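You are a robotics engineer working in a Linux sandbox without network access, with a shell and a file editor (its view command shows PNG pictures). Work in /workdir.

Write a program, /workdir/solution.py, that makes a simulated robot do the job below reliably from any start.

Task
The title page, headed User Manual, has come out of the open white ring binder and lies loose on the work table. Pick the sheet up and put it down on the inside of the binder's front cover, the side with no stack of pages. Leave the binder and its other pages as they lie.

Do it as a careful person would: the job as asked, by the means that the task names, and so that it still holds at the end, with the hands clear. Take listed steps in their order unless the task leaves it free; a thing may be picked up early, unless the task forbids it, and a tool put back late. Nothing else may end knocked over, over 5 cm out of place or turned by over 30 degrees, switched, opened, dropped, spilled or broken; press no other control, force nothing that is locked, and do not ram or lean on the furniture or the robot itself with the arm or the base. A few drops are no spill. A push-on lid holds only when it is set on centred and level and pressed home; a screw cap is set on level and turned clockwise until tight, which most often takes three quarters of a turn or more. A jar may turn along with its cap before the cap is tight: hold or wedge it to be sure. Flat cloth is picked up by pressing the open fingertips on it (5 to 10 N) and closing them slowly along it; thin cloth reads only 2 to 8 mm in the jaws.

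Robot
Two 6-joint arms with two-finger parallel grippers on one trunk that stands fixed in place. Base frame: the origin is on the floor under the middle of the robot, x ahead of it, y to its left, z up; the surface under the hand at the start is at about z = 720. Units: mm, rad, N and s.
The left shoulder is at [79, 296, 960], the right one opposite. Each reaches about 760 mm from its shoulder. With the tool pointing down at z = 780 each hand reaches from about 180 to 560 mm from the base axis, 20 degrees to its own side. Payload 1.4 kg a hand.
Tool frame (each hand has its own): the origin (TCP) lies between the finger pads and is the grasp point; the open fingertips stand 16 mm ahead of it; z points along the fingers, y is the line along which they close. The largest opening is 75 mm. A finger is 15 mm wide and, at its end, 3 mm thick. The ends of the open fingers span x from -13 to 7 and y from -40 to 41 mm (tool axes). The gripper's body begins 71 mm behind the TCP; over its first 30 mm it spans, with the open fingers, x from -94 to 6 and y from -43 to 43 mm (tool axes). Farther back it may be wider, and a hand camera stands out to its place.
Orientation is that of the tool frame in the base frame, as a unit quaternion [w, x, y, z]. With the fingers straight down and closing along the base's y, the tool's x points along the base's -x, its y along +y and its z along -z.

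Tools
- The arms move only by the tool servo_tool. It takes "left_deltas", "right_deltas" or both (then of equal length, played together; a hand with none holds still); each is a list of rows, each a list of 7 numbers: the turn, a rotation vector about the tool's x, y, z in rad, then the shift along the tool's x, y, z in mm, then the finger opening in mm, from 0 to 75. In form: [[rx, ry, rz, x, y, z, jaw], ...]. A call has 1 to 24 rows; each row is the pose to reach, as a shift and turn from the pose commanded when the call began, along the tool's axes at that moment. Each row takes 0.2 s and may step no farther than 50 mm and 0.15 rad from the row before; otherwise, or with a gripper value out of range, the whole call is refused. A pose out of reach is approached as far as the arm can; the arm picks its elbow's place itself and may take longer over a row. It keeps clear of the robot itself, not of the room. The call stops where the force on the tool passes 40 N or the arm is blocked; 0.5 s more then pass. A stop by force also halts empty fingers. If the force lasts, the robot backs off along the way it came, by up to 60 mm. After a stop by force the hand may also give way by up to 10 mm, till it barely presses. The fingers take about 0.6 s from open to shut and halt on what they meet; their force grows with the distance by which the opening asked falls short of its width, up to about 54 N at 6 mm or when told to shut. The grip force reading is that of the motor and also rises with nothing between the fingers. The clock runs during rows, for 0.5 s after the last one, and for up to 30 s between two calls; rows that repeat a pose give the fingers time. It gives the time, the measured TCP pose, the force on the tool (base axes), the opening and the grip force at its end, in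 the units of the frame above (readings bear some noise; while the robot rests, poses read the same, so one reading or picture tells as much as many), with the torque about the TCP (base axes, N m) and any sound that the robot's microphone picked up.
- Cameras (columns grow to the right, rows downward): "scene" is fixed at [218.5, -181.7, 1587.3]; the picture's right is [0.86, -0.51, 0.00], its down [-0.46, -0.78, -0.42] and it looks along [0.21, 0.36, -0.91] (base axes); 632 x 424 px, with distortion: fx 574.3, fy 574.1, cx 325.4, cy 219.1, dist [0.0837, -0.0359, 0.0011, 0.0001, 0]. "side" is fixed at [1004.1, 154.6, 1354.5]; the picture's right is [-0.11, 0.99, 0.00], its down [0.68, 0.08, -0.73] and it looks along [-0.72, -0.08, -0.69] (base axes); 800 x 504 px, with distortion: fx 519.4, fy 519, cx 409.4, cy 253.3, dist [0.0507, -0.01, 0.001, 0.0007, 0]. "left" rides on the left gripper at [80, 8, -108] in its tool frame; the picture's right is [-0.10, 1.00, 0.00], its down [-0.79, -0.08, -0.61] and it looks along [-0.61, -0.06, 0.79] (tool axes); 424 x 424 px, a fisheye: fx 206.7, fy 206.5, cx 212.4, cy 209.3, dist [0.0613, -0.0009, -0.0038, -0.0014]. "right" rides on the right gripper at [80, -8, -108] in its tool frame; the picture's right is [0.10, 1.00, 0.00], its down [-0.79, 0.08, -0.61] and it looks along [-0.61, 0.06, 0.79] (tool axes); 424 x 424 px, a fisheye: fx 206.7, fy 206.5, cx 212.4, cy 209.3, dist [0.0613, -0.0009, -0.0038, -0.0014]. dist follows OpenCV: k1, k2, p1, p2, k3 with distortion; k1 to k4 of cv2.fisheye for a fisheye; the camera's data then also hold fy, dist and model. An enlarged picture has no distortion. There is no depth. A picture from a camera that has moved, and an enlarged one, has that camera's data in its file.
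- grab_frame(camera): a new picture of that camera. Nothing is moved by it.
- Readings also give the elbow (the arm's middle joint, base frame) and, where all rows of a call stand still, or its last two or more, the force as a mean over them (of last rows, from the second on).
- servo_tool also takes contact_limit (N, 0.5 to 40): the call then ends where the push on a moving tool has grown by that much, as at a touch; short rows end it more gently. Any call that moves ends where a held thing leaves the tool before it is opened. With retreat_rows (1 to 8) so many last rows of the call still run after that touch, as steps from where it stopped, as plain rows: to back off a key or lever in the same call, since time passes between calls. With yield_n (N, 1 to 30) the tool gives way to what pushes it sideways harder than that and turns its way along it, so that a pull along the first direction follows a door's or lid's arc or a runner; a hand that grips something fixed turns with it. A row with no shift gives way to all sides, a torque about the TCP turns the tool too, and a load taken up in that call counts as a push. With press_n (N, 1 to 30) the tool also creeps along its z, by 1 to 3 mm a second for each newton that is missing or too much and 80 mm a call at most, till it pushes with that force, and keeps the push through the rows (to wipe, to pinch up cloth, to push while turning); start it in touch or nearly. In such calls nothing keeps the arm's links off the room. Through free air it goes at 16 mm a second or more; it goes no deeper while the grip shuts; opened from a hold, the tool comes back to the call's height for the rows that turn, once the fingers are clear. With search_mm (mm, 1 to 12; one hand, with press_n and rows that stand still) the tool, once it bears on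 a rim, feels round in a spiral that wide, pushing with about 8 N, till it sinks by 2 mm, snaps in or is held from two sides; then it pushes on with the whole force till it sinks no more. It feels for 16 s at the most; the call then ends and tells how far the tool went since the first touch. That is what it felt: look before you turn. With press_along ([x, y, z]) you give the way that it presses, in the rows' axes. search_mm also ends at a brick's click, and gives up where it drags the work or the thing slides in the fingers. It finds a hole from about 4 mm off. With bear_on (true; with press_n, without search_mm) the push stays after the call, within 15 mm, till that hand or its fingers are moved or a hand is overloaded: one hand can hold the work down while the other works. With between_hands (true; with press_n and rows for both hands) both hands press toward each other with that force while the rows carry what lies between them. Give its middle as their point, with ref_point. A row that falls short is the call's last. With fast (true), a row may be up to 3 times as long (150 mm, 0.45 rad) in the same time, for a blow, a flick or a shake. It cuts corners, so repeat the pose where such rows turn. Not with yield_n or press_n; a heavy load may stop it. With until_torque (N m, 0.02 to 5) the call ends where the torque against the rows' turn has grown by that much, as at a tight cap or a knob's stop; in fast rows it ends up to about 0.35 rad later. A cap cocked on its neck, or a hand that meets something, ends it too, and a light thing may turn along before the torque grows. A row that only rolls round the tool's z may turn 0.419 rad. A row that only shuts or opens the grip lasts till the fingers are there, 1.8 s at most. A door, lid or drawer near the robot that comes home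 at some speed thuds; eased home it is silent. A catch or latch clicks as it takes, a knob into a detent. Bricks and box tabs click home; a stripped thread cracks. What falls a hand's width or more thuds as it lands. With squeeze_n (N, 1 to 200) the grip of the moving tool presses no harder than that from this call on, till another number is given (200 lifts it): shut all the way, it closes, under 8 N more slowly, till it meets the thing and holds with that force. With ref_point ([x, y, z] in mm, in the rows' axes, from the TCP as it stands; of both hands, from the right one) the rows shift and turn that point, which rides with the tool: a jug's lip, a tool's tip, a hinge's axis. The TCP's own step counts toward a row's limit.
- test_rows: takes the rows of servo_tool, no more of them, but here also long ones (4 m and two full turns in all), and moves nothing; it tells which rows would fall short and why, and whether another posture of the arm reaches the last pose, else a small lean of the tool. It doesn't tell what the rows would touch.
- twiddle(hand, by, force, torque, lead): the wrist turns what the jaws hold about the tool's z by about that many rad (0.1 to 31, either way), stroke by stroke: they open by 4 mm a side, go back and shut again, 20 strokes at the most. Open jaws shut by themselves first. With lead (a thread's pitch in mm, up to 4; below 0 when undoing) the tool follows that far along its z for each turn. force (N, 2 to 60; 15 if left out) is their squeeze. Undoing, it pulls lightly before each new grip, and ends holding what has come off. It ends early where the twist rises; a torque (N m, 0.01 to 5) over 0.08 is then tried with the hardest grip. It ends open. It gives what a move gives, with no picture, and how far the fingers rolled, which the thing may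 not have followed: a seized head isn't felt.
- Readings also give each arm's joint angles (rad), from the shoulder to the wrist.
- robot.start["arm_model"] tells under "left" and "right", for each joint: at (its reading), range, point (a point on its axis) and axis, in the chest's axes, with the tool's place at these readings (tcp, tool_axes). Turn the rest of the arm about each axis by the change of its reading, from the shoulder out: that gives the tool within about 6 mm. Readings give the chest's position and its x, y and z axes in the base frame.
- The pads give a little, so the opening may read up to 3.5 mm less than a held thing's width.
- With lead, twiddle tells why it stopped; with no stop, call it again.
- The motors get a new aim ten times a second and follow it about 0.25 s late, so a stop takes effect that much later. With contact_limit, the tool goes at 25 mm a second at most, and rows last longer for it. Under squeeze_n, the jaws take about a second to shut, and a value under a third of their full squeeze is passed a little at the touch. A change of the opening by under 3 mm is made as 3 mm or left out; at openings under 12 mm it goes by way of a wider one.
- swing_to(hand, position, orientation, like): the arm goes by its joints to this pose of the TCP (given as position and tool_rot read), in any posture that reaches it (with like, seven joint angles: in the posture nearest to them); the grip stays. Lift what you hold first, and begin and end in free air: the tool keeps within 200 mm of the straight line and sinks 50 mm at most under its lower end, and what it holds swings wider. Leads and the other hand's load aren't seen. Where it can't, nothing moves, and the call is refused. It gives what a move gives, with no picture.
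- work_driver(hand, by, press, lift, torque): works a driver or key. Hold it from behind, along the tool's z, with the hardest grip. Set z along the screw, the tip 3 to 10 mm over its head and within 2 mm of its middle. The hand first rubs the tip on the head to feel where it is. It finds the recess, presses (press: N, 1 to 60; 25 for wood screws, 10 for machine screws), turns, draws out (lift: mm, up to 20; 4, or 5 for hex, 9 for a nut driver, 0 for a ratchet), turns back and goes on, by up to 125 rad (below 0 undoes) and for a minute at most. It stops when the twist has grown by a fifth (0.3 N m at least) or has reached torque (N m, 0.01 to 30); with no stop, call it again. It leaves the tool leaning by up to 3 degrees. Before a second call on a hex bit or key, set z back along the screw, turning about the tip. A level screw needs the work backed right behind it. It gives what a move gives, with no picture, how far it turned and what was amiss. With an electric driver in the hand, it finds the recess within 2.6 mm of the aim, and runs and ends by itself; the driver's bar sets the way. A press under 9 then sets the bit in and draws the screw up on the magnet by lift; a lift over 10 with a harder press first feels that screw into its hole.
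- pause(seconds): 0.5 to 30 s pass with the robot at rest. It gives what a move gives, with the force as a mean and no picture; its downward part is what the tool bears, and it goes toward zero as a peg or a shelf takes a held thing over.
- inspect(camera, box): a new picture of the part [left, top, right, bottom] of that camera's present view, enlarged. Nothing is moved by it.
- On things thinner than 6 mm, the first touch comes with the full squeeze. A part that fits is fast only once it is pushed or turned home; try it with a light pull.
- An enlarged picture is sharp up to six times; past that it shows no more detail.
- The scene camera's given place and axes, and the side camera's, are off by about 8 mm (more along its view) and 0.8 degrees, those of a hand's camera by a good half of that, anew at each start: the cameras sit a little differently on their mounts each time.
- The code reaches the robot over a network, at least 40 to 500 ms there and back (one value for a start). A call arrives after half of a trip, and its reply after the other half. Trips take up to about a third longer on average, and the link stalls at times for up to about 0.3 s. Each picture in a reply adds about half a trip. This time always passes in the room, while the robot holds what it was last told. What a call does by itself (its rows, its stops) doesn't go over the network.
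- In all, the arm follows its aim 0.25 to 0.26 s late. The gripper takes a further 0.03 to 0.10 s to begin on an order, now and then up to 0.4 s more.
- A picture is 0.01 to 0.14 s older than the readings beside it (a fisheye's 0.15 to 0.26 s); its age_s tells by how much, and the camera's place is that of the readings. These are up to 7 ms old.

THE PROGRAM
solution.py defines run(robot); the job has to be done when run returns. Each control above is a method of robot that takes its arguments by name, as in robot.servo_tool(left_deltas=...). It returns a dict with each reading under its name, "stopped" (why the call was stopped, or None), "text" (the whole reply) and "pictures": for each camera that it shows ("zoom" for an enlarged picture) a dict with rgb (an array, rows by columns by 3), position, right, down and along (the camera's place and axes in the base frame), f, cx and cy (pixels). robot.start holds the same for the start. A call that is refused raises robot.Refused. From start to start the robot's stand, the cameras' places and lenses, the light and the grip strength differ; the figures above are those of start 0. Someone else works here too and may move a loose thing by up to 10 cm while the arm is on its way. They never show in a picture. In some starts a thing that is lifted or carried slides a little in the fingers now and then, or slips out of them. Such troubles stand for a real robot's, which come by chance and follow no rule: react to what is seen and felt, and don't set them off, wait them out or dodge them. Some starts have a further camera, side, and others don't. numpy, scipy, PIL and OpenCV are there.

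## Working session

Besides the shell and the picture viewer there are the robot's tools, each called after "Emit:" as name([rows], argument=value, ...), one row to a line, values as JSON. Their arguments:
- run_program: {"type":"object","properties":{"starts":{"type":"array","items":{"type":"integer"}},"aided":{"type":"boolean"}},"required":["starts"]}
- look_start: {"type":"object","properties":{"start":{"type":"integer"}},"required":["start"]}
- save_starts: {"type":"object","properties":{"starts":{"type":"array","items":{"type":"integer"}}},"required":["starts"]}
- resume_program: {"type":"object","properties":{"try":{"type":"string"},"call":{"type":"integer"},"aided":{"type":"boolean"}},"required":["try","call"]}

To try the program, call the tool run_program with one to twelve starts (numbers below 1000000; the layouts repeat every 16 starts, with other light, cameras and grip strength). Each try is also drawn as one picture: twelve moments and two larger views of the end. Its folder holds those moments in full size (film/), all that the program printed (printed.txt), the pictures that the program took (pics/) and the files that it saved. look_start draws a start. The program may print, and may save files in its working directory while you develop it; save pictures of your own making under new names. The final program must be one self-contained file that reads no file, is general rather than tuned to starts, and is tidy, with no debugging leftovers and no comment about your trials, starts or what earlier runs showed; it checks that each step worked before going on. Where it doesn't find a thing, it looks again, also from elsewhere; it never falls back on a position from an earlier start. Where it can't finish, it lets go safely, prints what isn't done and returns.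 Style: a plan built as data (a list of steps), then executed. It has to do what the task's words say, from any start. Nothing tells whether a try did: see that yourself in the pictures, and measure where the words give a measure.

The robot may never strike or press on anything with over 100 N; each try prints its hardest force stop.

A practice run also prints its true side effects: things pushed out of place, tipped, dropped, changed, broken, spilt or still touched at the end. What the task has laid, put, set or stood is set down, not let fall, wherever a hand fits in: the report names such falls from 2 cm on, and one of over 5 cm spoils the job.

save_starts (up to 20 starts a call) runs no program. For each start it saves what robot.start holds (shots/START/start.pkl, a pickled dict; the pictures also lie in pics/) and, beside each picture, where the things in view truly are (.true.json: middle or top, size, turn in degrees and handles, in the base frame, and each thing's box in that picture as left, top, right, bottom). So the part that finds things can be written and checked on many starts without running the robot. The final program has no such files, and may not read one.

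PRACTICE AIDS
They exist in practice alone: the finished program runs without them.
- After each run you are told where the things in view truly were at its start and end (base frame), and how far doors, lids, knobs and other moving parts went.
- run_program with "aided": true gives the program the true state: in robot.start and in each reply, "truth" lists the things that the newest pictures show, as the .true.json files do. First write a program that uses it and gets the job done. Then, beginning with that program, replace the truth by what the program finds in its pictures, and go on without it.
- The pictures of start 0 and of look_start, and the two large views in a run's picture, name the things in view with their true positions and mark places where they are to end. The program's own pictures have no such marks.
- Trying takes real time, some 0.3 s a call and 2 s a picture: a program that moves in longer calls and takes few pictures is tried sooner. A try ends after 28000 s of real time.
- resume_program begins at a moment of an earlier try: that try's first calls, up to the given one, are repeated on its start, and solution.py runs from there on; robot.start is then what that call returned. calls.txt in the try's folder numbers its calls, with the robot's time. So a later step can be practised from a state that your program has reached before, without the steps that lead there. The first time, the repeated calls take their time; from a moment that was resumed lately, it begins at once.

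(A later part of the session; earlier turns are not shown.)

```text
truly, at the start (base frame, mm): user manual page middle [701.0, 218.0, 720.0], its own corners [[552.0, 303.0, 720.0], [574.0, 88.0, 720.0], [851.0, 117.0, 720.0], [829.0, 332.0, 720.0]], 100% lying open; open front cover of the binder top [338.0, 168.0, 723.0], turned 96.0 degrees; binder ring half middle [351.0, 33.0, 743.0], turned to -0.0 degrees (shut 0.0, open 20.0); ring lever middle [204.0, 29.0, 731.0], turned to -0.0 degrees (shut 0.0, open 40.0); binder ring half middle [349.0, 54.0, 743.0], turned to -0.0 degrees (shut 0.0, open 20.0); ring binder middle [350.0, 43.0, 724.0], turned 96.0 degrees; important information page middle [359.0, -58.0, 727.0], its own corners [[211.0, 29.0, 732.0], [231.0, -186.0, 725.0], [508.0, -161.0, 725.0], [489.0, 54.0, 732.0]], 100% lying open; setting up page middle [361.0, -58.0, 726.0], its own corners [[212.0, 28.0, 731.0], [233.0, -187.0, 725.0], [511.0, -159.0, 725.0], [490.0, 56.0, 731.0]], 100% lying open; service record page middle [359.0, -57.0, 725.0], its own corners [[211.0, 29.0, 731.0], [231.0, -185.0, 724.0], [509.0, -160.0, 724.0], [489.0, 55.0, 730.0]], 100% lying open; fault log page middle [359.0, -57.0, 725.0], its own corners [[211.0, 29.0, 729.0], [231.0, -185.0, 724.0], [509.0, -160.0, 724.0], [489.0, 55.0, 729.0]], 100% lying open; spare parts page middle [361.0, -57.0, 725.0], its own corners [[212.0, 28.0, 730.0], [234.0, -187.0, 724.0], [512.0, -158.0, 724.0], [490.0, 56.0, 730.0]], 100% lying open; warranty page middle [360.0, -57.0, 724.0], its own corners [[212.0, 29.0, 729.0], [232.0, -186.0, 723.0], [510.0, -159.0, 723.0], [489.0, 56.0, 729.0]], 100% lying open; binder front cover middle [337.0, 186.0, 721.0], turned to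 0.0 degrees (shut 97.0, open 0.0); binder back cover middle [364.0, -99.0, 721.0], turned to 0.0 degrees (shut 97.0, open 0.0); ring lever middle [497.0, 58.0, 731.0], turned to -0.0 degrees (shut 0.0, open 40.0); ballpoint pen middle [638.0, -155.0, 725.0], turned 41.0 degrees
truly, at the end (base frame, mm): user manual page middle [335.0, 186.0, 724.0], its own corners [[184.0, 268.0, 723.0], [212.0, 54.0, 723.0], [489.0, 89.0, 723.0], [461.0, 303.0, 726.0]], 100% lying open; open front cover of the binder top [338.0, 168.0, 723.0], turned 95.0 degrees; binder front cover middle [337.0, 186.0, 721.0], turned to 0.0 degrees (shut 97.0, open 0.0); binder ring half middle [349.0, 54.0, 743.0], turned to -0.0 degrees (shut 0.0, open 20.0); eraser middle [500.0, -500.0, 726.0], turned 90.0 degrees; binder ring half middle [351.0, 33.0, 743.0], turned to -0.0 degrees (shut 0.0, open 20.0); ring binder middle [350.0, 43.0, 724.0], turned 95.0 degrees; ring lever middle [497.0, 58.0, 731.0], turned to -0.0 degrees (shut 0.0, open 40.0); ring lever middle [204.0, 29.0, 731.0], turned to -0.0 degrees (shut 0.0, open 40.0); binder back cover middle [364.0, -99.0, 721.0], turned to 0.0 degrees (shut 97.0, open 0.0)
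truly, parts that move: binder ring half turns from 0 (shut) to 20 (open) degrees: -0 at the start, -0 to -0 on the way, -0 at the end; ring lever turns from 0 (shut) to 40 (open) degrees: -0 at the start, -0 to -0 on the way, -0 at the end; binder ring half turns from 0 (shut) to 20 (open) degrees: -0 at the start, -0 to -0 on the way, -0 at the end; binder front cover turns from 97 (shut) to 0 (open) degrees: 0 at the start, 0 to 0 on the way, 0 at the end; binder back cover turns from 97 (shut) to 0 (open) degrees: 0 at the start, 0 to 0 on the way, 0 at the end; ring lever turns from 0 (shut) to 40 (open) degrees: -0 at the start, -0 to -0 on the way, -0 at the end; ring lever turns from 0 (shut) to 40 (open) degrees: -0 at the start, -0 to -0 on the way, -0 at the end; pen button slides from 0 (shut) to 6 (open) mm: -0 at the start, -0 to -0 on the way, -0 at the end
The title page lies on the inside of the front cover.

start 38003: the program ran to its end; ended at 154 s after 81 calls; force stops 0; side effects: none; picture: runs/028_start38003/film.png
truly, at the start (base frame, mm): user manual page middle [751.0, 168.0, 720.0], its own corners [[602.0, 253.0, 720.0], [624.0, 38.0, 720.0], [901.0, 67.0, 720.0], [879.0, 282.0, 720.0]], 100% lying open; open front cover of the binder top [388.0, 118.0, 723.0], turned 96.0 degrees; binder ring half middle [401.0, -17.0, 743.0], turned to -0.0 degrees (shut 0.0, open 20.0); binder ring half middle [399.0, 4.0, 743.0], turned to -0.0 degrees (shut 0.0, open 20.0); ring lever middle [254.0, -21.0, 731.0], turned to -0.0 degrees (shut 0.0, open 40.0); important information page middle [409.0, -108.0, 727.0], its own corners [[261.0, -21.0, 732.0], [281.0, -236.0, 725.0], [559.0, -211.0, 725.0], [539.0, 4.0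, 732.0]], 100% lying open; service record page middle [409.0, -107.0, 725.0], its own corners [[262.0, -20.0, 731.0], [281.0, -235.0, 724.0], [559.0, -210.0, 724.0], [539.0, 5.0, 730.0]], 100% lying open; setting up page middle [411.0, -107.0, 726.0], its own corners [[262.0, -22.0, 731.0], [283.0, -237.0, 725.0], [561.0, -209.0, 725.0], [540.0, 6.0, 731.0]], 100% lying open; ring binder middle [400.0, -6.0, 724.0], turned 96.0 degrees; fault log page middle [410.0, -107.0, 725.0], its own corners [[261.0, -20.0, 729.0], [281.0, -235.0, 724.0], [559.0, -210.0, 724.0], [539.0, 5.0, 729.0]], 100% lying open; spare parts page middle [411.0, -107.0, 725.0], its own corners [[262.0, -22.0, 730.0], [284.0, -237.0, 724.0], [562.0, -208.0, 724.0], [540.0, 7.0, 730.0]], 100% lying open; binder back cover middle [414.0, -149.0, 721.0], turned to 0.0 degrees (shut 97.0, open 0.0); binder front cover middle [387.0, 136.0, 721.0], turned to 0.0 degrees (shut 97.0, open 0.0); ring lever middle [547.0, 8.0, 731.0], turned to -0.0 degrees (shut 0.0, open 40.0); ballpoint pen middle [688.0, -205.0, 725.0], turned 41.0 degrees; pen button middle [734.0, -162.0, 725.0], slid to -0.0 (shut 0.0, open 6.0)
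truly, at the end (base frame, mm): user manual page middle [388.0, 139.0, 724.0], its own corners [[237.0, 221.0, 723.0], [264.0, 7.0, 723.0], [541.0, 41.0, 723.0], [513.0, 256.0, 723.0]], 100% lying open; open front cover of the binder top [388.0, 118.0, 723.0], turned 96.0 degrees; binder front cover middle [386.0, 136.0, 721.0], turned to 0.0 degrees (shut 97.0, open 0.0); binder ring half middle [399.0, 5.0, 743.0], turned to -0.0 degrees (shut 0.0, open 20.0); binder back cover middle [414.0, -149.0, 721.0], turned to 0.0 degrees (shut 97.0, open 0.0); eraser middle [550.0, -550.0, 726.0], turned 90.0 degrees; binder ring half middle [401.0, -17.0, 743.0], turned to -0.0 degrees (shut 0.0, open 20.0); ring binder middle [400.0, -6.0, 724.0], turned 96.0 degrees; important information page middle [409.0, -108.0, 727.0], its own corners [[261.0, -21.0, 732.0], [281.0, -235.0, 726.0], [559.0, -211.0, 725.0], [539.0, 4.0, 732.0]], 100% lying open; setting up page middle [411.0, -107.0, 726.0], its own corners [[262.0, -22.0, 731.0], [283.0, -236.0, 725.0], [561.0, -209.0, 725.0], [540.0, 6.0, 732.0]], 100% lying open; service record page middle [409.0, -107.0, 726.0], its own corners [[261.0, -20.0, 731.0], [281.0, -235.0, 724.0], [559.0, -210.0, 724.0], [539.0, 5.0, 730.0]], 100% lying open; spare parts page middle [411.0, -107.0, 725.0], its own corners [[262.0, -22.0, 730.0], [284.0, -236.0, 724.0], [562.0, -208.0, 724.0], [540.0, 7.0, 730.0]], 100% lying open; ring lever middle [254.0, -20.0, 731.0], turned to -0.0 degrees (shut 0.0, open 40.0)
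truly, parts that move: binder ring half turns from 0 (shut) to 20 (open) degrees: -0 at the start, -0 to -0 on the way, -0 at the end; binder ring half turns from 0 (shut) to 20 (open) degrees: -0 at the start, -0 to -0 on the way, -0 at the end; ring lever turns from 0 (shut) to 40 (open) degrees: -0 at the start, -0 to -0 on the way, -0 at the end; binder back cover turns from 97 (shut) to 0 (open) degrees: 0 at the start, 0 to 0 on the way, 0 at the end; binder front cover turns from 97 (shut) to 0 (open) degrees: 0 at the start, 0 to 0 on the way, 0 at the end; ring lever turns from 0 (shut) to 40 (open) degrees: -0 at the start, -0 to -0 on the way, -0 at the end; pen button slides from 0 (shut) to 6 (open) mm: -0 at the start, -0 to -0 on the way, -0 at the end; ring lever turns from 0 (shut) to 40 (open) degrees: -0 at the start, -0 to -0 on the way, -0 at the end
The title page lies on the inside of the front cover.

start 150004: the program ran to its end; ended at 144 s after 76 calls; force stops 0; side effects: none; picture: runs/028_start150004/film.png
truly, at the start (base frame, mm): user manual page middle [701.0, 118.0, 720.0], its own corners [[552.0, 203.0, 720.0], [574.0, -12.0, 720.0], [851.0, 17.0, 720.0], [829.0, 232.0, 720.0]], 100% lying open; open front cover of the binder top [338.0, 68.0, 723.0], turned 96.0 degrees; binder ring half middle [349.0, -46.0, 743.0], turned to -0.0 degrees (shut 0.0, open 20.0); binder ring half middle [351.0, -67.0, 743.0], turned to -0.0 degrees (shut 0.0, open 20.0); ring binder middle [350.0, -57.0, 724.0], turned 96.0 degrees; important information page middle [359.0, -158.0, 727.0], its own corners [[211.0, -71.0, 732.0], [231.0, -286.0, 725.0], [508.0, -261.0, 725.0], [489.0, -46.0, 732.0]], 100% lying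 open; setting up page middle [361.0, -158.0, 726.0], its own corners [[212.0, -72.0, 731.0], [233.0, -287.0, 725.0], [511.0, -259.0, 725.0], [490.0, -44.0, 731.0]], 100% lying open; daily checks page middle [360.0, -157.0, 726.0], its own corners [[212.0, -72.0, 731.0], [233.0, -286.0, 724.0], [510.0, -259.0, 724.0], [490.0, -45.0, 731.0]], 100% lying open; service record page middle [359.0, -157.0, 725.0], its own corners [[211.0, -71.0, 731.0], [231.0, -285.0, 724.0], [509.0, -260.0, 724.0], [489.0, -45.0, 730.0]], 100% lying open; spare parts page middle [361.0, -157.0, 725.0], its own corners [[212.0, -72.0, 730.0], [234.0, -287.0, 724.0], [512.0, -258.0, 724.0], [490.0, -44.0, 730.0]], 100% lying open; fault log page middle [359.0, -157.0, 725.0], its own corners [[211.0, -71.0, 729.0], [231.0, -285.0, 724.0], [509.0, -260.0, 724.0], [489.0, -45.0, 729.0]], 100% lying open; warranty page middle [360.0, -157.0, 724.0], its own corners [[212.0, -71.0, 729.0], [232.0, -286.0, 723.0], [510.0, -259.0, 723.0], [489.0, -44.0, 729.0]], 100% lying open; ring lever middle [204.0, -71.0, 731.0], turned to -0.0 degrees (shut 0.0, open 40.0); binder front cover middle [337.0, 86.0, 721.0], turned to 0.0 degrees (shut 97.0, open 0.0); binder back cover middle [364.0, -199.0, 721.0], turned to 0.0 degrees (shut 97.0, open 0.0); ring lever middle [497.0, -42.0, 731.0], turned to -0.0 degrees (shut 0.0, open 40.0)
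truly, at the end (base frame, mm): user manual page middle [337.0, 86.0, 723.0], its own corners [[188.0, 171.0, 723.0], [211.0, -44.0, 723.0], [488.0, -15.0, 723.0], [466.0, 200.0, 723.0]], 100% lying open; open front cover of the binder top [338.0, 68.0, 723.0], turned 95.0 degrees; binder front cover middle [337.0, 86.0, 721.0], turned to 0.0 degrees (shut 97.0, open 0.0); binder back cover middle [364.0, -199.0, 721.0], turned to 0.0 degrees (shut 97.0, open 0.0); important information page middle [359.0, -158.0, 727.0], its own corners [[211.0, -71.0, 732.0], [231.0, -286.0, 726.0], [508.0, -261.0, 725.0], [489.0, -46.0, 732.0]], 100% lying open; setting up page middle [361.0, -158.0, 726.0], its own corners [[212.0, -72.0, 731.0], [233.0, -287.0, 725.0], [511.0, -259.0, 725.0], [490.0, -44.0, 732.0]], 100% lying open; service record page middle [359.0, -157.0, 726.0], its own corners [[211.0, -70.0, 731.0], [231.0, -285.0, 724.0], [509.0, -260.0, 724.0], [489.0, -45.0, 730.0]], 100% lying open; spare parts page middle [361.0, -157.0, 725.0], its own corners [[212.0, -72.0, 730.0], [234.0, -287.0, 724.0], [512.0, -258.0, 724.0], [490.0, -44.0, 730.0]], 100% lying open; warranty page middle [360.0, -157.0, 724.0], its own corners [[212.0, -71.0, 729.0], [232.0, -286.0, 723.0], [510.0, -259.0, 723.0], [489.0, -44.0, 729.0]], 100% lying open; eraser middle [500.0, -600.0, 726.0], turned 90.0 degrees; ring lever middle [204.0, -71.0, 731.0], turned to -0.0 degrees (shut 0.0, open 40.0); binder ring half middle [349.0, -46.0, 743.0], turned to -0.0 degrees (shut 0.0, open 20.0); binder ring half middle [351.0, -67.0, 743.0], turned to -0.0 degrees (shut 0.0, open 20.0)
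truly, parts that move: binder ring half turns from 0 (shut) to 20 (open) degrees: -0 at the start, -0 to -0 on the way, -0 at the end; binder ring half turns from 0 (shut) to 20 (open) degrees: -0 at the start, -0 to -0 on the way, -0 at the end; ring lever turns from 0 (shut) to 40 (open) degrees: -0 at the start, -0 to -0 on the way, -0 at the end; binder front cover turns from 97 (shut) to 0 (open) degrees: 0 at the start, 0 to 0 on the way, 0 at the end; binder back cover turns from 97 (shut) to 0 (open) degrees: 0 at the start, 0 to 0 on the way, 0 at the end; ring lever turns from 0 (shut) to 40 (open) degrees: -0 at the start, -0 to -0 on the way, -0 at the end; ring lever turns from 0 (shut) to 40 (open) degrees: -0 at the start, -0 to -0 on the way, -0 at the end; pen button slides from 0 (shut) to 6 (open) mm: -0 at the start, -0 to -0 on the way, -0 at the end
The title page lies on the inside of the front cover.

start 262005: the program ran to its end; ended at 146 s after 91 calls; force stops 0; side effects: none; picture: runs/028_start262005/film.png
truly, at the start (base frame, mm): user manual page middle [651.0, 168.0, 720.0], its own corners [[502.0, 253.0, 720.0], [524.0, 38.0, 720.0], [801.0, 67.0, 720.0], [779.0, 282.0, 720.0]], 100% lying open; open front cover of the binder top [288.0, 118.0, 723.0], turned 96.0 degrees; binder ring half middle [301.0, -17.0, 743.0], turned to -0.0 degrees (shut 0.0, open 20.0); binder ring half middle [299.0, 4.0, 743.0], turned to -0.0 degrees (shut 0.0, open 20.0); ring binder middle [300.0, -7.0, 724.0], turned 96.0 degrees; important information page middle [309.0, -108.0, 727.0], its own corners [[161.0, -21.0, 732.0], [181.0, -236.0, 725.0], [458.0, -211.0, 725.0], [439.0, 4.0, 732.0]], 100% lying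 open; setting up page middle [311.0, -108.0, 726.0], its own corners [[162.0, -22.0, 731.0], [183.0, -237.0, 725.0], [461.0, -209.0, 725.0], [440.0, 6.0, 731.0]], 100% lying open; daily checks page middle [310.0, -107.0, 726.0], its own corners [[162.0, -22.0, 731.0], [183.0, -236.0, 724.0], [460.0, -209.0, 724.0], [440.0, 5.0, 731.0]], 100% lying open; service record page middle [309.0, -107.0, 725.0], its own corners [[161.0, -21.0, 731.0], [181.0, -235.0, 724.0], [459.0, -210.0, 724.0], [439.0, 5.0, 730.0]], 100% lying open; spare parts page middle [311.0, -107.0, 725.0], its own corners [[162.0, -22.0, 730.0], [184.0, -237.0, 724.0], [462.0, -208.0, 724.0], [440.0, 6.0, 730.0]], 100% lying open; fault log page middle [309.0, -107.0, 725.0], its own corners [[161.0, -21.0, 729.0], [181.0, -235.0, 724.0], [459.0, -210.0, 724.0], [439.0, 5.0, 729.0]], 100% lying open; warranty page middle [310.0, -107.0, 724.0], its own corners [[162.0, -21.0, 729.0], [182.0, -236.0, 723.0], [460.0, -209.0, 723.0], [439.0, 6.0, 729.0]], 100% lying open; ring lever middle [154.0, -21.0, 731.0], turned to -0.0 degrees (shut 0.0, open 40.0); binder back cover middle [314.0, -149.0, 721.0], turned to 0.0 degrees (shut 97.0, open 0.0); binder front cover middle [287.0, 136.0, 721.0], turned to 0.0 degrees (shut 97.0, open 0.0); ring lever middle [447.0, 8.0, 731.0], turned to -0.0 degrees (shut 0.0, open 40.0)
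truly, at the end (base frame, mm): user manual page middle [282.0, 138.0, 723.0], its own corners [[131.0, 219.0, 723.0], [158.0, 5.0, 723.0], [435.0, 41.0, 723.0], [407.0, 255.0, 723.0]], 100% lying open; open front cover of the binder top [288.0, 118.0, 723.0], turned 95.0 degrees; binder front cover middle [287.0, 136.0, 721.0], turned to 0.0 degrees (shut 97.0, open 0.0); eraser middle [450.0, -550.0, 726.0], turned 90.0 degrees; binder back cover middle [314.0, -149.0, 721.0], turned to 0.0 degrees (shut 97.0, open 0.0); binder ring half middle [299.0, 4.0, 743.0], turned to -0.0 degrees (shut 0.0, open 20.0); important information page middle [309.0, -108.0, 727.0], its own corners [[161.0, -21.0, 732.0], [181.0, -236.0, 726.0], [458.0, -211.0, 725.0], [439.0, 4.0, 732.0]], 100% lying open; setting up page middle [311.0, -108.0, 726.0], its own corners [[162.0, -22.0, 731.0], [183.0, -237.0, 725.0], [461.0, -209.0, 725.0], [440.0, 6.0, 732.0]], 100% lying open; service record page middle [309.0, -107.0, 726.0], its own corners [[161.0, -21.0, 731.0], [181.0, -235.0, 724.0], [459.0, -210.0, 724.0], [439.0, 5.0, 730.0]], 100% lying open; fault log page middle [309.0, -107.0, 725.0], its own corners [[161.0, -20.0, 729.0], [181.0, -235.0, 724.0], [459.0, -210.0, 724.0], [439.0, 5.0, 729.0]], 100% lying open; spare parts page middle [311.0, -107.0, 725.0], its own corners [[162.0, -22.0, 730.0], [184.0, -237.0, 724.0], [462.0, -208.0, 724.0], [440.0, 6.0, 730.0]], 100% lying open; warranty page middle [310.0, -107.0, 724.0], its own corners [[162.0, -21.0, 729.0], [182.0, -236.0, 723.0], [460.0, -209.0, 723.0], [439.0, 6.0, 729.0]], 100% lying open; binder ring half middle [301.0, -17.0, 743.0], turned to -0.0 degrees (shut 0.0, open 20.0); ring binder middle [300.0,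 -6.0, 724.0], turned 95.0 degrees; ring lever middle [447.0, 8.0, 731.0], turned to -0.0 degrees (shut 0.0, open 40.0); highlighter middle [605.0, -550.0, 728.0], turned 90.0 degrees
truly, parts that move: binder ring half turns from 0 (shut) to 20 (open) degrees: -0 at the start, -0 to -0 on the way, -0 at the end; binder ring half turns from 0 (shut) to 20 (open) degrees: -0 at the start, -0 to -0 on the way, -0 at the end; ring lever turns from 0 (shut) to 40 (open) degrees: -0 at the start, -0 to -0 on the way, -0 at the end; binder back cover turns from 97 (shut) to 0 (open) degrees: 0 at the start, 0 to 0 on the way, 0 at the end; binder front cover turns from 97 (shut) to 0 (open) degrees: 0 at the start, 0 to 0 on the way, 0 at the end; ring lever turns from 0 (shut) to 40 (open) degrees: -0 at the start, -0 to -0 on the way, -0 at the end; ring lever turns from 0 (shut) to 40 (open) degrees: -0 at the start, -0 to -0 on the way, -0 at the end; pen button slides from 0 (shut) to 6 (open) mm: -0 at the start, -0 to -0 on the way, -0 at the end
The title page lies on the inside of the front cover.

start 374006: the program ran to its end; ended at 148 s after 77 calls; force stops 0; side effects: none; picture: runs/028_start374006/film.png
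truly, at the start (base frame, mm): user manual page middle [701.0, 218.0, 720.0], its own corners [[552.0, 303.0, 720.0], [574.0, 88.0, 720.0], [851.0, 117.0, 720.0], [829.0, 332.0, 720.0]], 100% lying open; open front cover of the binder top [338.0, 168.0, 723.0], turned 96.0 degrees; binder ring half middle [351.0, 33.0, 743.0], turned to -0.0 degrees (shut 0.0, open 20.0); binder ring half middle [349.0, 54.0, 743.0], turned to -0.0 degrees (shut 0.0, open 20.0); ring lever middle [204.0, 29.0, 731.0], turned to -0.0 degrees (shut 0.0, open 40.0); ring binder middle [350.0, 43.0, 724.0], turned 96.0 degrees; important information page middle [359.0, -58.0, 727.0], its own corners [[211.0, 29.0, 732.0], [231.0, -186.0, 725.0], [508.0, -161.0, 725.0], [489.0, 54.0, 732.0]], 100% lying open; setting up page middle [361.0, -58.0, 726.0], its own corners [[212.0, 28.0, 731.0], [233.0, -187.0, 725.0], [511.0, -159.0, 725.0], [490.0, 56.0, 731.0]], 100% lying open; service record page middle [359.0, -57.0, 725.0], its own corners [[211.0, 29.0, 731.0], [231.0, -185.0, 724.0], [509.0, -160.0, 724.0], [489.0, 55.0, 730.0]], 100% lying open; fault log page middle [359.0, -57.0, 725.0], its own corners [[211.0, 29.0, 729.0], [231.0, -185.0, 724.0], [509.0, -160.0, 724.0], [489.0, 55.0, 729.0]], 100% lying open; spare parts page middle [361.0, -57.0, 725.0], its own corners [[212.0, 28.0, 730.0], [234.0, -187.0, 724.0], [512.0, -158.0, 724.0], [490.0, 56.0, 730.0]], 100% lying open; warranty page middle [360.0, -57.0, 724.0], its own corners [[212.0, 29.0, 729.0], [232.0, -186.0, 723.0], [510.0, -159.0, 723.0], [489.0, 56.0, 729.0]], 100% lying open; binder back cover middle [364.0, -99.0, 721.0], turned to 0.0 degrees (shut 97.0, open 0.0); binder front cover middle [337.0, 186.0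, 721.0], turned to 0.0 degrees (shut 97.0, open 0.0); ring lever middle [497.0, 58.0, 731.0], turned to -0.0 degrees (shut 0.0, open 40.0)
truly, at the end (base frame, mm): user manual page middle [337.0, 189.0, 723.0], its own corners [[190.0, 276.0, 723.0], [208.0, 61.0, 723.0], [486.0, 85.0, 723.0], [468.0, 300.0, 723.0]], 100% lying open; open front cover of the binder top [338.0, 168.0, 723.0], turned 95.0 degrees; binder front cover middle [337.0, 186.0, 721.0], turned to 0.0 degrees (shut 97.0, open 0.0); binder ring half middle [349.0, 55.0, 743.0], turned to -0.0 degrees (shut 0.0, open 20.0); eraser middle [500.0, -500.0, 726.0], turned 90.0 degrees; binder ring half middle [351.0, 33.0, 743.0], turned to -0.0 degrees (shut 0.0, open 20.0); ring binder middle [350.0, 44.0, 724.0], turned 95.0 degrees; ring lever middle [497.0, 58.0, 731.0], turned to -0.0 degrees (shut 0.0, open 40.0); ring lever middle [204.0, 30.0, 731.0], turned to -0.0 degrees (shut 0.0, open 40.0); binder back cover middle [364.0, -99.0, 721.0], turned to 0.0 degrees (shut 97.0, open 0.0); important information page middle [359.0, -58.0, 727.0], its own corners [[211.0, 30.0, 732.0], [230.0, -185.0, 726.0], [508.0, -161.0, 725.0], [489.0, 54.0, 732.0]], 100% lying open; setting up page middle [361.0, -57.0, 726.0], its own corners [[212.0, 28.0, 731.0], [233.0, -186.0, 725.0], [511.0, -159.0, 725.0], [490.0, 56.0, 732.0]], 100% lying open; service record page middle [359.0, -57.0, 726.0], its own corners [[211.0, 30.0, 731.0], [231.0, -185.0, 724.0], [508.0, -160.0, 724.0], [489.0, 55.0, 730.0]], 100% lying open; spare parts page middle [361.0, -57.0, 725.0], its own corners [[212.0, 28.0, 730.0], [234.0, -186.0, 724.0], [511.0, -158.0, 724.0], [489.0, 57.0, 730.0]], 100% lying open; warranty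 page middle [360.0, -57.0, 724.0], its own corners [[212.0, 29.0, 729.0], [232.0, -186.0, 723.0], [510.0, -159.0, 723.0], [489.0, 56.0, 729.0]], 100% lying open
truly, parts that move: binder ring half turns from 0 (shut) to 20 (open) degrees: -0 at the start, -0 to -0 on the way, -0 at the end; binder ring half turns from 0 (shut) to 20 (open) degrees: -0 at the start, -0 to -0 on the way, -0 at the end; ring lever turns from 0 (shut) to 40 (open) degrees: -0 at the start, -0 to -0 on the way, -0 at the end; binder back cover turns from 97 (shut) to 0 (open) degrees: 0 at the start, 0 to 0 on the way, 0 at the end; binder front cover turns from 97 (shut) to 0 (open) degrees: 0 at the start, 0 to 0 on the way, 0 at the end; ring lever turns from 0 (shut) to 40 (open) degrees: -0 at the start, -0 to -0 on the way, -0 at the end; ring lever turns from 0 (shut) to 40 (open) degrees: -0 at the start, -0 to -0 on the way, -0 at the end; pen button slides from 0 (shut) to 6 (open) mm: -0 at the start, -0 to -0 on the way, -0 at the end
The title page lies on the inside of the front cover.

start 486007: the program ran to its end; ended at 144 s after 81 calls; force stops 0; side effects: none; picture: runs/028_start486007/film.png
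truly, at the start (base frame, mm): user manual page middle [751.0, 168.0, 720.0], its own corners [[602.0, 253.0, 720.0], [624.0, 38.0, 720.0], [901.0, 67.0, 720.0], [879.0, 282.0, 720.0]], 100% lying open; open front cover of the binder top [388.0, 118.0, 723.0], turned 96.0 degrees; binder front cover middle [387.0, 136.0, 721.0], turned to 0.0 degrees (shut 97.0, open 0.0); ring lever middle [254.0, -21.0, 731.0], turned to -0.0 degrees (shut 0.0, open 40.0); binder ring half middle [401.0, -17.0, 743.0], turned to -0.0 degrees (shut 0.0, open 20.0); binder ring half middle [399.0, 4.0, 743.0], turned to -0.0 degrees (shut 0.0, open 20.0); important information page middle [409.0, -108.0, 727.0], its own corners [[261.0, -21.0, 732.0], [281.0, -236.0, 725.0], [559.0, -211.0, 725.0], [539.0, 4.0, 732.0]], 100% lying open; service record page middle [409.0, -107.0, 725.0], its own corners [[262.0, -20.0, 731.0], [281.0, -235.0, 724.0], [559.0, -210.0, 724.0], [539.0, 5.0, 730.0]], 100% lying open; setting up page middle [411.0, -107.0, 726.0], its own corners [[262.0, -22.0, 731.0], [283.0, -237.0, 725.0], [561.0, -209.0, 725.0], [540.0, 6.0, 731.0]], 100% lying open; daily checks page middle [410.0, -107.0, 726.0], its own corners [[262.0, -21.0, 731.0], [283.0, -236.0, 724.0], [560.0, -209.0, 724.0], [540.0, 6.0, 731.0]], 100% lying open; ring binder middle [400.0, -6.0, 724.0], turned 96.0 degrees; fault log page middle [410.0, -107.0, 725.0], its own corners [[261.0, -20.0, 729.0], [281.0, -235.0, 724.0], [559.0, -210.0, 724.0], [539.0, 5.0, 729.0]], 100% lying open; spare parts page middle [411.0, -107.0, 725.0], its own corners [[262.0, -22.0, 730.0], [284.0, -237.0, 724.0], [562.0, -208.0, 724.0], [540.0, 7.0, 730.0]], 100% lying open; warranty page middle [410.0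, -107.0, 724.0], its own corners [[262.0, -21.0, 729.0], [282.0, -236.0, 723.0], [560.0, -209.0, 723.0], [539.0, 6.0, 729.0]], 100% lying open; binder back cover middle [414.0, -149.0, 721.0], turned to 0.0 degrees (shut 97.0, open 0.0); ring lever middle [547.0, 8.0, 731.0], turned to -0.0 degrees (shut 0.0, open 40.0)
truly, at the end (base frame, mm): user manual page middle [384.0, 139.0, 723.0], its own corners [[233.0, 222.0, 723.0], [259.0, 8.0, 723.0], [536.0, 41.0, 723.0], [510.0, 255.0, 723.0]], 100% lying open; open front cover of the binder top [388.0, 118.0, 723.0], turned 96.0 degrees; binder front cover middle [387.0, 136.0, 721.0], turned to 0.0 degrees (shut 97.0, open 0.0); binder ring half middle [399.0, 4.0, 743.0], turned to -0.0 degrees (shut 0.0, open 20.0); binder back cover middle [414.0, -149.0, 721.0], turned to 0.0 degrees (shut 97.0, open 0.0); eraser middle [550.0, -550.0, 726.0], turned 90.0 degrees; binder ring half middle [401.0, -17.0, 743.0], turned to -0.0 degrees (shut 0.0, open 20.0); ring binder middle [400.0, -6.0, 724.0], turned 96.0 degrees; important information page middle [409.0, -108.0, 727.0], its own corners [[261.0, -21.0, 732.0], [281.0, -236.0, 726.0], [559.0, -211.0, 725.0], [539.0, 4.0, 732.0]], 100% lying open; setting up page middle [411.0, -107.0, 726.0], its own corners [[262.0, -22.0, 731.0], [283.0, -237.0, 725.0], [561.0, -209.0, 725.0], [540.0, 6.0, 732.0]], 100% lying open; service record page middle [409.0, -107.0, 726.0], its own corners [[262.0, -20.0, 731.0], [281.0, -235.0, 724.0], [559.0, -210.0, 724.0], [539.0, 5.0, 730.0]], 100% lying open; spare parts page middle [411.0, -107.0, 725.0], its own corners [[262.0, -22.0, 730.0], [284.0, -236.0, 724.0], [562.0, -208.0, 724.0], [540.0, 7.0, 730.0]], 100%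 lying open; warranty page middle [410.0, -107.0, 724.0], its own corners [[262.0, -21.0, 729.0], [282.0, -236.0, 723.0], [560.0, -209.0, 723.0], [539.0, 6.0, 729.0]], 100% lying open; ring lever middle [254.0, -21.0, 731.0], turned to -0.0 degrees (shut 0.0, open 40.0)
truly, parts that move: binder front cover turns from 97 (shut) to 0 (open) degrees: 0 at the start, 0 to 0 on the way, 0 at the end; ring lever turns from 0 (shut) to 40 (open) degrees: -0 at the start, -0 to -0 on the way, -0 at the end; binder ring half turns from 0 (shut) to 20 (open) degrees: -0 at the start, -0 to -0 on the way, -0 at the end; binder ring half turns from 0 (shut) to 20 (open) degrees: -0 at the start, -0 to -0 on the way, -0 at the end; binder back cover turns from 97 (shut) to 0 (open) degrees: 0 at the start, 0 to 0 on the way, 0 at the end; ring lever turns from 0 (shut) to 40 (open) degrees: -0 at the start, -0 to -0 on the way, -0 at the end; ring lever turns from 0 (shut) to 40 (open) degrees: -0 at the start, -0 to -0 on the way, -0 at the end; pen button slides from 0 (shut) to 6 (open) mm: -0 at the start, -0 to -0 on the way, -0 at the end
The title page lies on the inside of the front cover.

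start 598008: the program ran to its end; ended at 212 s after 111 calls; force stops 0; side effects: none; picture: runs/028_start598008/film.png
truly, at the start (base frame, mm): user manual page middle [701.0, 118.0, 720.0], its own corners [[552.0, 203.0, 720.0], [574.0, -12.0, 720.0], [851.0, 17.0, 720.0], [829.0, 232.0, 720.0]], 100% lying open; open front cover of the binder top [338.0, 68.0, 723.0], turned 96.0 degrees; binder ring half middle [352.0, -67.0, 743.0], turned to -0.0 degrees (shut 0.0, open 20.0); binder ring half middle [349.0, -46.0, 743.0], turned to -0.0 degrees (shut 0.0, open 20.0); ring binder middle [350.0, -56.0, 724.0], turned 96.0 degrees; important information page middle [359.0, -158.0, 727.0], its own corners [[211.0, -71.0, 732.0], [231.0, -286.0, 725.0], [509.0, -261.0, 725.0], [489.0, -46.0, 732.0]], 100% lying open; setting up page middle [361.0, -157.0, 726.0], its own corners [[212.0, -72.0, 731.0], [233.0, -287.0, 725.0], [511.0, -259.0, 725.0], [490.0, -44.0, 731.0]], 100% lying open; daily checks page middle [360.0, -157.0, 726.0], its own corners [[212.0, -71.0, 731.0], [233.0, -286.0, 724.0], [510.0, -259.0, 724.0], [490.0, -44.0, 731.0]], 100% lying open; service record page middle [359.0, -157.0, 725.0], its own corners [[212.0, -70.0, 731.0], [231.0, -285.0, 724.0], [509.0, -260.0, 724.0], [489.0, -45.0, 730.0]], 100% lying open; spare parts page middle [361.0, -157.0, 725.0], its own corners [[212.0, -72.0, 730.0], [234.0, -287.0, 724.0], [512.0, -258.0, 724.0], [490.0, -43.0, 730.0]], 100% lying open; fault log page middle [360.0, -157.0, 725.0], its own corners [[211.0, -70.0, 729.0], [231.0, -285.0, 724.0], [509.0, -260.0, 724.0], [489.0, -45.0, 729.0]], 100% lying open; ring lever middle [204.0, -71.0, 731.0], turned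 to -0.0 degrees (shut 0.0, open 40.0); binder back cover middle [364.0, -199.0, 721.0], turned to 0.0 degrees (shut 97.0, open 0.0); binder front cover middle [337.0, 86.0, 721.0], turned to 0.0 degrees (shut 97.0, open 0.0); ring lever middle [497.0, -42.0, 731.0], turned to -0.0 degrees (shut 0.0, open 40.0); ballpoint pen middle [638.0, -255.0, 725.0], turned 41.0 degrees
truly, at the end (base frame, mm): user manual page middle [336.0, 88.0, 723.0], its own corners [[187.0, 173.0, 723.0], [210.0, -42.0, 723.0], [487.0, -13.0, 723.0], [465.0, 202.0, 723.0]], 100% lying open; open front cover of the binder top [338.0, 68.0, 723.0], turned 96.0 degrees; binder front cover middle [337.0, 86.0, 721.0], turned to 0.0 degrees (shut 97.0, open 0.0); binder back cover middle [364.0, -199.0, 721.0], turned to 0.0 degrees (shut 97.0, open 0.0); important information page middle [359.0, -158.0, 727.0], its own corners [[211.0, -71.0, 731.0], [231.0, -286.0, 726.0], [508.0, -261.0, 725.0], [489.0, -46.0, 732.0]], 100% lying open; setting up page middle [361.0, -157.0, 726.0], its own corners [[212.0, -72.0, 731.0], [233.0, -287.0, 725.0], [511.0, -259.0, 725.0], [490.0, -44.0, 732.0]], 100% lying open; spare parts page middle [361.0, -157.0, 725.0], its own corners [[212.0, -72.0, 729.0], [234.0, -286.0, 724.0], [512.0, -258.0, 724.0], [490.0, -43.0, 730.0]], 100% lying open; eraser middle [500.0, -600.0, 726.0], turned 90.0 degrees; binder ring half middle [349.0, -46.0, 743.0], turned to -0.0 degrees (shut 0.0, open 20.0); ring lever middle [204.0, -71.0, 731.0], turned to -0.0 degrees (shut 0.0, open 40.0); binder ring half middle [352.0, -67.0, 743.0], turned to -0.0 degrees (shut 0.0, open 20.0)
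truly, parts that move: binder ring half turns from 0 (shut) to 20 (open) degrees: -0 at the start, -0 to -0 on the way, -0 at the end; binder ring half turns from 0 (shut) to 20 (open) degrees: -0 at the start, -0 to -0 on the way, -0 at the end; ring lever turns from 0 (shut) to 40 (open) degrees: -0 at the start, -0 to -0 on the way, -0 at the end; binder back cover turns from 97 (shut) to 0 (open) degrees: 0 at the start, 0 to 0 on the way, 0 at the end; binder front cover turns from 97 (shut) to 0 (open) degrees: 0 at the start, 0 to 0 on the way, 0 at the end; ring lever turns from 0 (shut) to 40 (open) degrees: -0 at the start, -0 to -0 on the way, -0 at the end; ring lever turns from 0 (shut) to 40 (open) degrees: -0 at the start, -0 to -0 on the way, -0 at the end; binder ring half turns from 0 (shut) to 20 (open) degrees: -0 at the start, -0 to -0 on the way, -0 at the end
The title page lies on the inside of the front cover.

start 610009: the program ran to its end; ended at 146 s after 88 calls; force stops 0; side effects: none; picture: runs/028_start610009/film.png
truly, at the start (base frame, mm): user manual page middle [651.0, 168.0, 720.0], its own corners [[502.0, 253.0, 720.0], [524.0, 38.0, 720.0], [801.0, 67.0, 720.0], [779.0, 282.0, 720.0]], 100% lying open; open front cover of the binder top [288.0, 118.0, 723.0], turned 96.0 degrees; binder ring half middle [301.0, -17.0, 743.0], turned to -0.0 degrees (shut 0.0, open 20.0); binder ring half middle [299.0, 4.0, 743.0], turned to -0.0 degrees (shut 0.0, open 20.0); ring binder middle [300.0, -6.0, 724.0], turned 96.0 degrees; important information page middle [309.0, -108.0, 727.0], its own corners [[161.0, -21.0, 732.0], [181.0, -236.0, 725.0], [459.0, -211.0, 725.0], [439.0, 4.0, 732.0]],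 100% lying open; setting up page middle [311.0, -107.0, 726.0], its own corners [[162.0, -22.0, 731.0], [183.0, -237.0, 725.0], [461.0, -209.0, 725.0], [440.0, 6.0, 731.0]], 100% lying open; service record page middle [309.0, -107.0, 725.0], its own corners [[162.0, -20.0, 731.0], [181.0, -235.0, 724.0], [459.0, -210.0, 724.0], [439.0, 5.0, 730.0]], 100% lying open; spare parts page middle [311.0, -107.0, 725.0], its own corners [[162.0, -22.0, 730.0], [184.0, -237.0, 724.0], [462.0, -208.0, 724.0], [440.0, 7.0, 730.0]], 100% lying open; fault log page middle [310.0, -107.0, 725.0], its own corners [[161.0, -20.0, 729.0], [181.0, -235.0, 724.0], [459.0, -210.0, 724.0], [439.0, 5.0, 729.0]], 100% lying open; ring lever middle [154.0, -21.0, 731.0], turned to -0.0 degrees (shut 0.0, open 40.0); binder back cover middle [314.0, -149.0, 721.0], turned to 0.0 degrees (shut 97.0, open 0.0); binder front cover middle [287.0, 136.0, 721.0], turned to 0.0 degrees (shut 97.0, open 0.0); ring lever middle [447.0, 8.0, 731.0], turned to -0.0 degrees (shut 0.0, open 40.0); ballpoint pen middle [588.0, -205.0, 725.0], turned 41.0 degrees; pen button middle [634.0, -162.0, 725.0], slid to -0.0 (shut 0.0, open 6.0)
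truly, at the end (base frame, mm): user manual page middle [287.0, 134.0, 724.0], its own corners [[132.0, 209.0, 723.0], [169.0, -4.0, 723.0], [444.0, 44.0, 723.0], [407.0, 257.0, 723.0]], 100% lying open; open front cover of the binder top [288.0, 118.0, 723.0], turned 96.0 degrees; binder front cover middle [287.0, 136.0, 721.0], turned to 0.0 degrees (shut 97.0, open 0.0); eraser middle [450.0, -550.0, 726.0], turned 90.0 degrees; binder back cover middle [314.0, -149.0, 721.0], turned to 0.0 degrees (shut 97.0, open 0.0); important information page middle [309.0, -108.0, 727.0], its own corners [[162.0, -21.0, 732.0], [181.0, -236.0, 726.0], [459.0, -211.0, 725.0], [439.0, 4.0, 732.0]], 100% lying open; setting up page middle [311.0, -107.0, 726.0], its own corners [[162.0, -22.0, 731.0], [183.0, -237.0, 725.0], [461.0, -209.0, 725.0], [440.0, 6.0, 732.0]], 100% lying open; spare parts page middle [311.0, -107.0, 725.0], its own corners [[162.0, -22.0, 730.0], [184.0, -236.0, 724.0], [462.0, -208.0, 724.0], [440.0, 7.0, 730.0]], 100% lying open; binder ring half middle [299.0, 4.0, 743.0], turned to -0.0 degrees (shut 0.0, open 20.0); binder ring half middle [302.0, -17.0, 743.0], turned to -0.0 degrees (shut 0.0, open 20.0); ring lever middle [447.0, 8.0, 731.0], turned to -0.0 degrees (shut 0.0, open 40.0); ring binder middle [300.0, -6.0, 724.0], turned 96.0 degrees; highlighter middle [605.0, -550.0, 728.0], turned 90.0 degrees
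truly, parts that move: binder ring half turns from 0 (shut) to 20 (open) degrees: -0 at the start, -0 to -0 on the way, -0 at the end; binder ring half turns from 0 (shut) to 20 (open) degrees: -0 at the start, -0 to -0 on the way, -0 at the end; ring lever turns from 0 (shut) to 40 (open) degrees: -0 at the start, -0 to -0 on the way, -0 at the end; binder back cover turns from 97 (shut) to 0 (open) degrees: 0 at the start, 0 to 0 on the way, 0 at the end; binder front cover turns from 97 (shut) to 0 (open) degrees: 0 at the start, 0 to 0 on the way, 0 at the end; ring lever turns from 0 (shut) to 40 (open) degrees: -0 at the start, -0 to -0 on the way, -0 at the end; pen button slides from 0 (shut) to 6 (open) mm: -0 at the start, -0 to -0 on the way, -0 at the end; ring lever turns from 0 (shut) to 40 (open) degrees: -0 at the start, -0 to -0 on the way, -0 at the end
The title page lies on the inside of the front cover.

start 722010: the program ran to its end; ended at 137 s after 79 calls; force stops 0; side effects: none; picture: runs/028_start722010/film.png
truly, at the start (base frame, mm): user manual page middle [701.0, 218.0, 720.0], its own corners [[552.0, 303.0, 720.0], [574.0, 88.0, 720.0], [851.0, 117.0, 720.0], [829.0, 332.0, 720.0]], 100% lying open; open front cover of the binder top [338.0, 168.0, 723.0], turned 96.0 degrees; binder ring half middle [351.0, 33.0, 743.0], turned to -0.0 degrees (shut 0.0, open 20.0); important information page middle [359.0, -58.0, 727.0], its own corners [[211.0, 29.0, 732.0], [231.0, -186.0, 725.0], [509.0, -161.0, 725.0], [489.0, 54.0, 732.0]], 100% lying open; setting up page middle [361.0, -57.0, 726.0], its own corners [[212.0, 28.0, 731.0], [233.0, -187.0, 725.0], [511.0, -159.0, 725.0], [490.0, 56.0, 731.0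]], 100% lying open; daily checks page middle [360.0, -57.0, 726.0], its own corners [[212.0, 29.0, 731.0], [233.0, -186.0, 724.0], [510.0, -159.0, 724.0], [490.0, 56.0, 731.0]], 100% lying open; service record page middle [359.0, -57.0, 725.0], its own corners [[211.0, 30.0, 731.0], [231.0, -185.0, 724.0], [509.0, -160.0, 724.0], [489.0, 55.0, 730.0]], 100% lying open; spare parts page middle [361.0, -57.0, 725.0], its own corners [[212.0, 28.0, 730.0], [234.0, -187.0, 724.0], [512.0, -158.0, 724.0], [490.0, 57.0, 730.0]], 100% lying open; fault log page middle [359.0, -57.0, 725.0], its own corners [[211.0, 30.0, 729.0], [231.0, -185.0, 724.0], [509.0, -160.0, 724.0], [489.0, 55.0, 729.0]], 100% lying open; binder ring half middle [349.0, 54.0, 743.0], turned to -0.0 degrees (shut 0.0, open 20.0); binder back cover middle [364.0, -99.0, 721.0], turned to 0.0 degrees (shut 97.0, open 0.0); ring binder middle [350.0, 44.0, 724.0], turned 96.0 degrees; ring lever middle [204.0, 29.0, 731.0], turned to -0.0 degrees (shut 0.0, open 40.0); binder front cover middle [337.0, 186.0, 721.0], turned to 0.0 degrees (shut 97.0, open 0.0); ring lever middle [497.0, 58.0, 731.0], turned to -0.0 degrees (shut 0.0, open 40.0); ballpoint pen middle [638.0, -155.0, 725.0], turned 41.0 degrees
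truly, at the end (base frame, mm): user manual page middle [339.0, 188.0, 723.0], its own corners [[190.0, 273.0, 723.0], [212.0, 58.0, 723.0], [489.0, 87.0, 723.0], [467.0, 302.0, 723.0]], 100% lying open; open front cover of the binder top [338.0, 168.0, 723.0], turned 96.0 degrees; binder front cover middle [337.0, 186.0, 721.0], turned to 0.0 degrees (shut 97.0, open 0.0); binder ring half middle [349.0, 54.0, 743.0], turned to -0.0 degrees (shut 0.0, open 20.0); eraser middle [500.0, -500.0, 726.0], turned 90.0 degrees; binder ring half middle [351.0, 33.0, 743.0], turned to -0.0 degrees (shut 0.0, open 20.0); ring binder middle [350.0, 44.0, 724.0], turned 96.0 degrees; ring lever middle [497.0, 58.0, 731.0], turned to -0.0 degrees (shut 0.0, open 40.0); ring lever middle [204.0, 29.0, 731.0], turned to -0.0 degrees (shut 0.0, open 40.0); binder back cover middle [364.0, -99.0, 721.0], turned to 0.0 degrees (shut 97.0, open 0.0)
truly, parts that move: binder ring half turns from 0 (shut) to 20 (open) degrees: -0 at the start, -0 to -0 on the way, -0 at the end; binder ring half turns from 0 (shut) to 20 (open) degrees: -0 at the start, -0 to -0 on the way, -0 at the end; binder back cover turns from 97 (shut) to 0 (open) degrees: 0 at the start, 0 to 0 on the way, 0 at the end; ring lever turns from 0 (shut) to 40 (open) degrees: -0 at the start, -0 to -0 on the way, -0 at the end; binder front cover turns from 97 (shut) to 0 (open) degrees: 0 at the start, 0 to 0 on the way, 0 at the end; ring lever turns from 0 (shut) to 40 (open) degrees: -0 at the start, -0 to -0 on the way, -0 at the end; ring lever turns from 0 (shut) to 40 (open) degrees: -0 at the start, -0 to -0 on the way, -0 at the end; pen button slides from 0 (shut) to 6 (open) mm: -0 at the start, -0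 to -0 on the way, -0 at the end
The title page lies on the inside of the front cover.

start 834011: the program ran to its end; ended at 146 s after 80 calls; force stops 0; side effects: none; picture: runs/028_start834011/film.png
truly, at the start (base frame, mm): user manual page middle [751.0, 168.0, 720.0], its own corners [[602.0, 253.0, 720.0], [624.0, 38.0, 720.0], [901.0, 67.0, 720.0], [879.0, 282.0, 720.0]], 100% lying open; open front cover of the binder top [388.0, 118.0, 723.0], turned 96.0 degrees; ring lever middle [254.0, -21.0, 731.0], turned to -0.0 degrees (shut 0.0, open 40.0); binder ring half middle [401.0, -17.0, 743.0], turned to -0.0 degrees (shut 0.0, open 20.0); binder ring half middle [399.0, 4.0, 743.0], turned to -0.0 degrees (shut 0.0, open 20.0); binder front cover middle [387.0, 136.0, 721.0], turned to 0.0 degrees (shut 97.0, open 0.0); ring binder middle [400.0, -6.0, 724.0], turned 96.0 degrees; important information page middle [409.0, -108.0, 727.0], its own corners [[261.0, -21.0, 732.0], [281.0, -236.0, 725.0], [559.0, -211.0, 725.0], [539.0, 4.0, 732.0]], 100% lying open; service record page middle [409.0, -107.0, 725.0], its own corners [[262.0, -20.0, 731.0], [281.0, -235.0, 724.0], [559.0, -210.0, 724.0], [539.0, 5.0, 730.0]], 100% lying open; setting up page middle [411.0, -107.0, 726.0], its own corners [[262.0, -22.0, 731.0], [283.0, -237.0, 725.0], [561.0, -209.0, 725.0], [540.0, 6.0, 731.0]], 100% lying open; fault log page middle [410.0, -107.0, 725.0], its own corners [[261.0, -20.0, 729.0], [281.0, -235.0, 724.0], [559.0, -210.0, 724.0], [539.0, 5.0, 729.0]], 100% lying open; spare parts page middle [411.0, -107.0, 725.0], its own corners [[262.0, -22.0, 730.0], [284.0, -237.0, 724.0], [562.0, -208.0, 724.0], [540.0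, 7.0, 730.0]], 100% lying open; binder back cover middle [414.0, -149.0, 721.0], turned to 0.0 degrees (shut 97.0, open 0.0); ring lever middle [547.0, 8.0, 731.0], turned to -0.0 degrees (shut 0.0, open 40.0)
truly, at the end (base frame, mm): user manual page middle [384.0, 138.0, 723.0], its own corners [[234.0, 222.0, 723.0], [259.0, 7.0, 723.0], [536.0, 39.0, 723.0], [511.0, 253.0, 723.0]], 100% lying open; open front cover of the binder top [388.0, 118.0, 723.0], turned 96.0 degrees; binder front cover middle [387.0, 136.0, 721.0], turned to 0.0 degrees (shut 97.0, open 0.0); binder ring half middle [399.0, 4.0, 743.0], turned to -0.0 degrees (shut 0.0, open 20.0); binder back cover middle [414.0, -149.0, 721.0], turned to 0.0 degrees (shut 97.0, open 0.0); eraser middle [550.0, -550.0, 726.0], turned 90.0 degrees; binder ring half middle [401.0, -17.0, 743.0], turned to -0.0 degrees (shut 0.0, open 20.0); ring binder middle [400.0, -6.0, 724.0], turned 96.0 degrees; important information page middle [409.0, -108.0, 727.0], its own corners [[261.0, -21.0, 732.0], [281.0, -236.0, 726.0], [559.0, -211.0, 725.0], [539.0, 4.0, 732.0]], 100% lying open; setting up page middle [411.0, -107.0, 726.0], its own corners [[262.0, -22.0, 731.0], [283.0, -237.0, 725.0], [561.0, -209.0, 725.0], [540.0, 6.0, 731.0]], 100% lying open; service record page middle [409.0, -107.0, 725.0], its own corners [[261.0, -20.0, 731.0], [281.0, -235.0, 724.0], [559.0, -210.0, 724.0], [539.0, 5.0, 730.0]], 100% lying open; spare parts page middle [411.0, -107.0, 725.0], its own corners [[262.0, -22.0, 730.0], [284.0, -236.0, 724.0], [562.0, -208.0, 724.0], [540.0, 7.0, 730.0]], 100% lying open; ring lever middle [254.0, -21.0, 731.0], turned to -0.0 degrees (shut 0.0, open 40.0)
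truly, parts that move: ring lever turns from 0 (shut) to 40 (open) degrees: -0 at the start, -0 to -0 on the way, -0 at the end; binder ring half turns from 0 (shut) to 20 (open) degrees: -0 at the start, -0 to -0 on the way, -0 at the end; binder ring half turns from 0 (shut) to 20 (open) degrees: -0 at the start, -0 to -0 on the way, -0 at the end; binder front cover turns from 97 (shut) to 0 (open) degrees: 0 at the start, 0 to 0 on the way, 0 at the end; binder back cover turns from 97 (shut) to 0 (open) degrees: 0 at the start, 0 to 0 on the way, 0 at the end; ring lever turns from 0 (shut) to 40 (open) degrees: -0 at the start, -0 to -0 on the way, -0 at the end; ring lever turns from 0 (shut) to 40 (open) degrees: -0 at the start, -0 to -0 on the way, -0 at the end; pen button slides from 0 (shut) to 6 (open) mm: -0 at the start, -0 to -0 on the way, -0 at the end
The title page lies on the inside of the front cover.
```

```bash
cd /workdir && for d in runs/028_*; do echo "$d: $(cat $d/printed.txt | tr '\n' '|')"; done; ls runs/028_start1500 runs/028_start1500/film; python3 - <<'E'
from PIL import Image, ImageDraw
import glob
ds=sorted(glob.glob('runs/028_*'), key=lambda s:int(s.split('start')[1]))
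im=Image.open(ds[0]+'/film.png'); print(im.size)
E
```

```text
runs/028_start14001: The title page lies on the inside of the front cover.|
runs/028_start1500: The title page lies on the inside of the front cover.|
runs/028_start150004: The title page lies on the inside of the front cover.|
runs/028_start26002: The title page lies on the inside of the front cover.|
runs/028_start262005: The title page lies on the inside of the front cover.|
runs/028_start374006: The title page lies on the inside of the front cover.|
runs/028_start38003: The title page lies on the inside of the front cover.|
runs/028_start486007: The title page lies on the inside of the front cover.|
runs/028_start598008: The title page lies on the inside of the front cover.|
runs/028_start610009: The title page lies on the inside of the front cover.|
runs/028_start722010: The title page lies on the inside of the front cover.|
runs/028_start834011: The title page lies on the inside of the front cover.|
runs/028_start1500:
calls.txt
film
film.png
pics
printed.txt
solution.py

runs/028_start1500/film:
00_0s.png
01_15s.png
02_33s.png
03_44s.png
04_59s.png
05_75s.png
06_92s.png
07_103s.png
08_121s.png
09_139s.png
10_167s.png
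11_180s.png
(1280, 1000)
```

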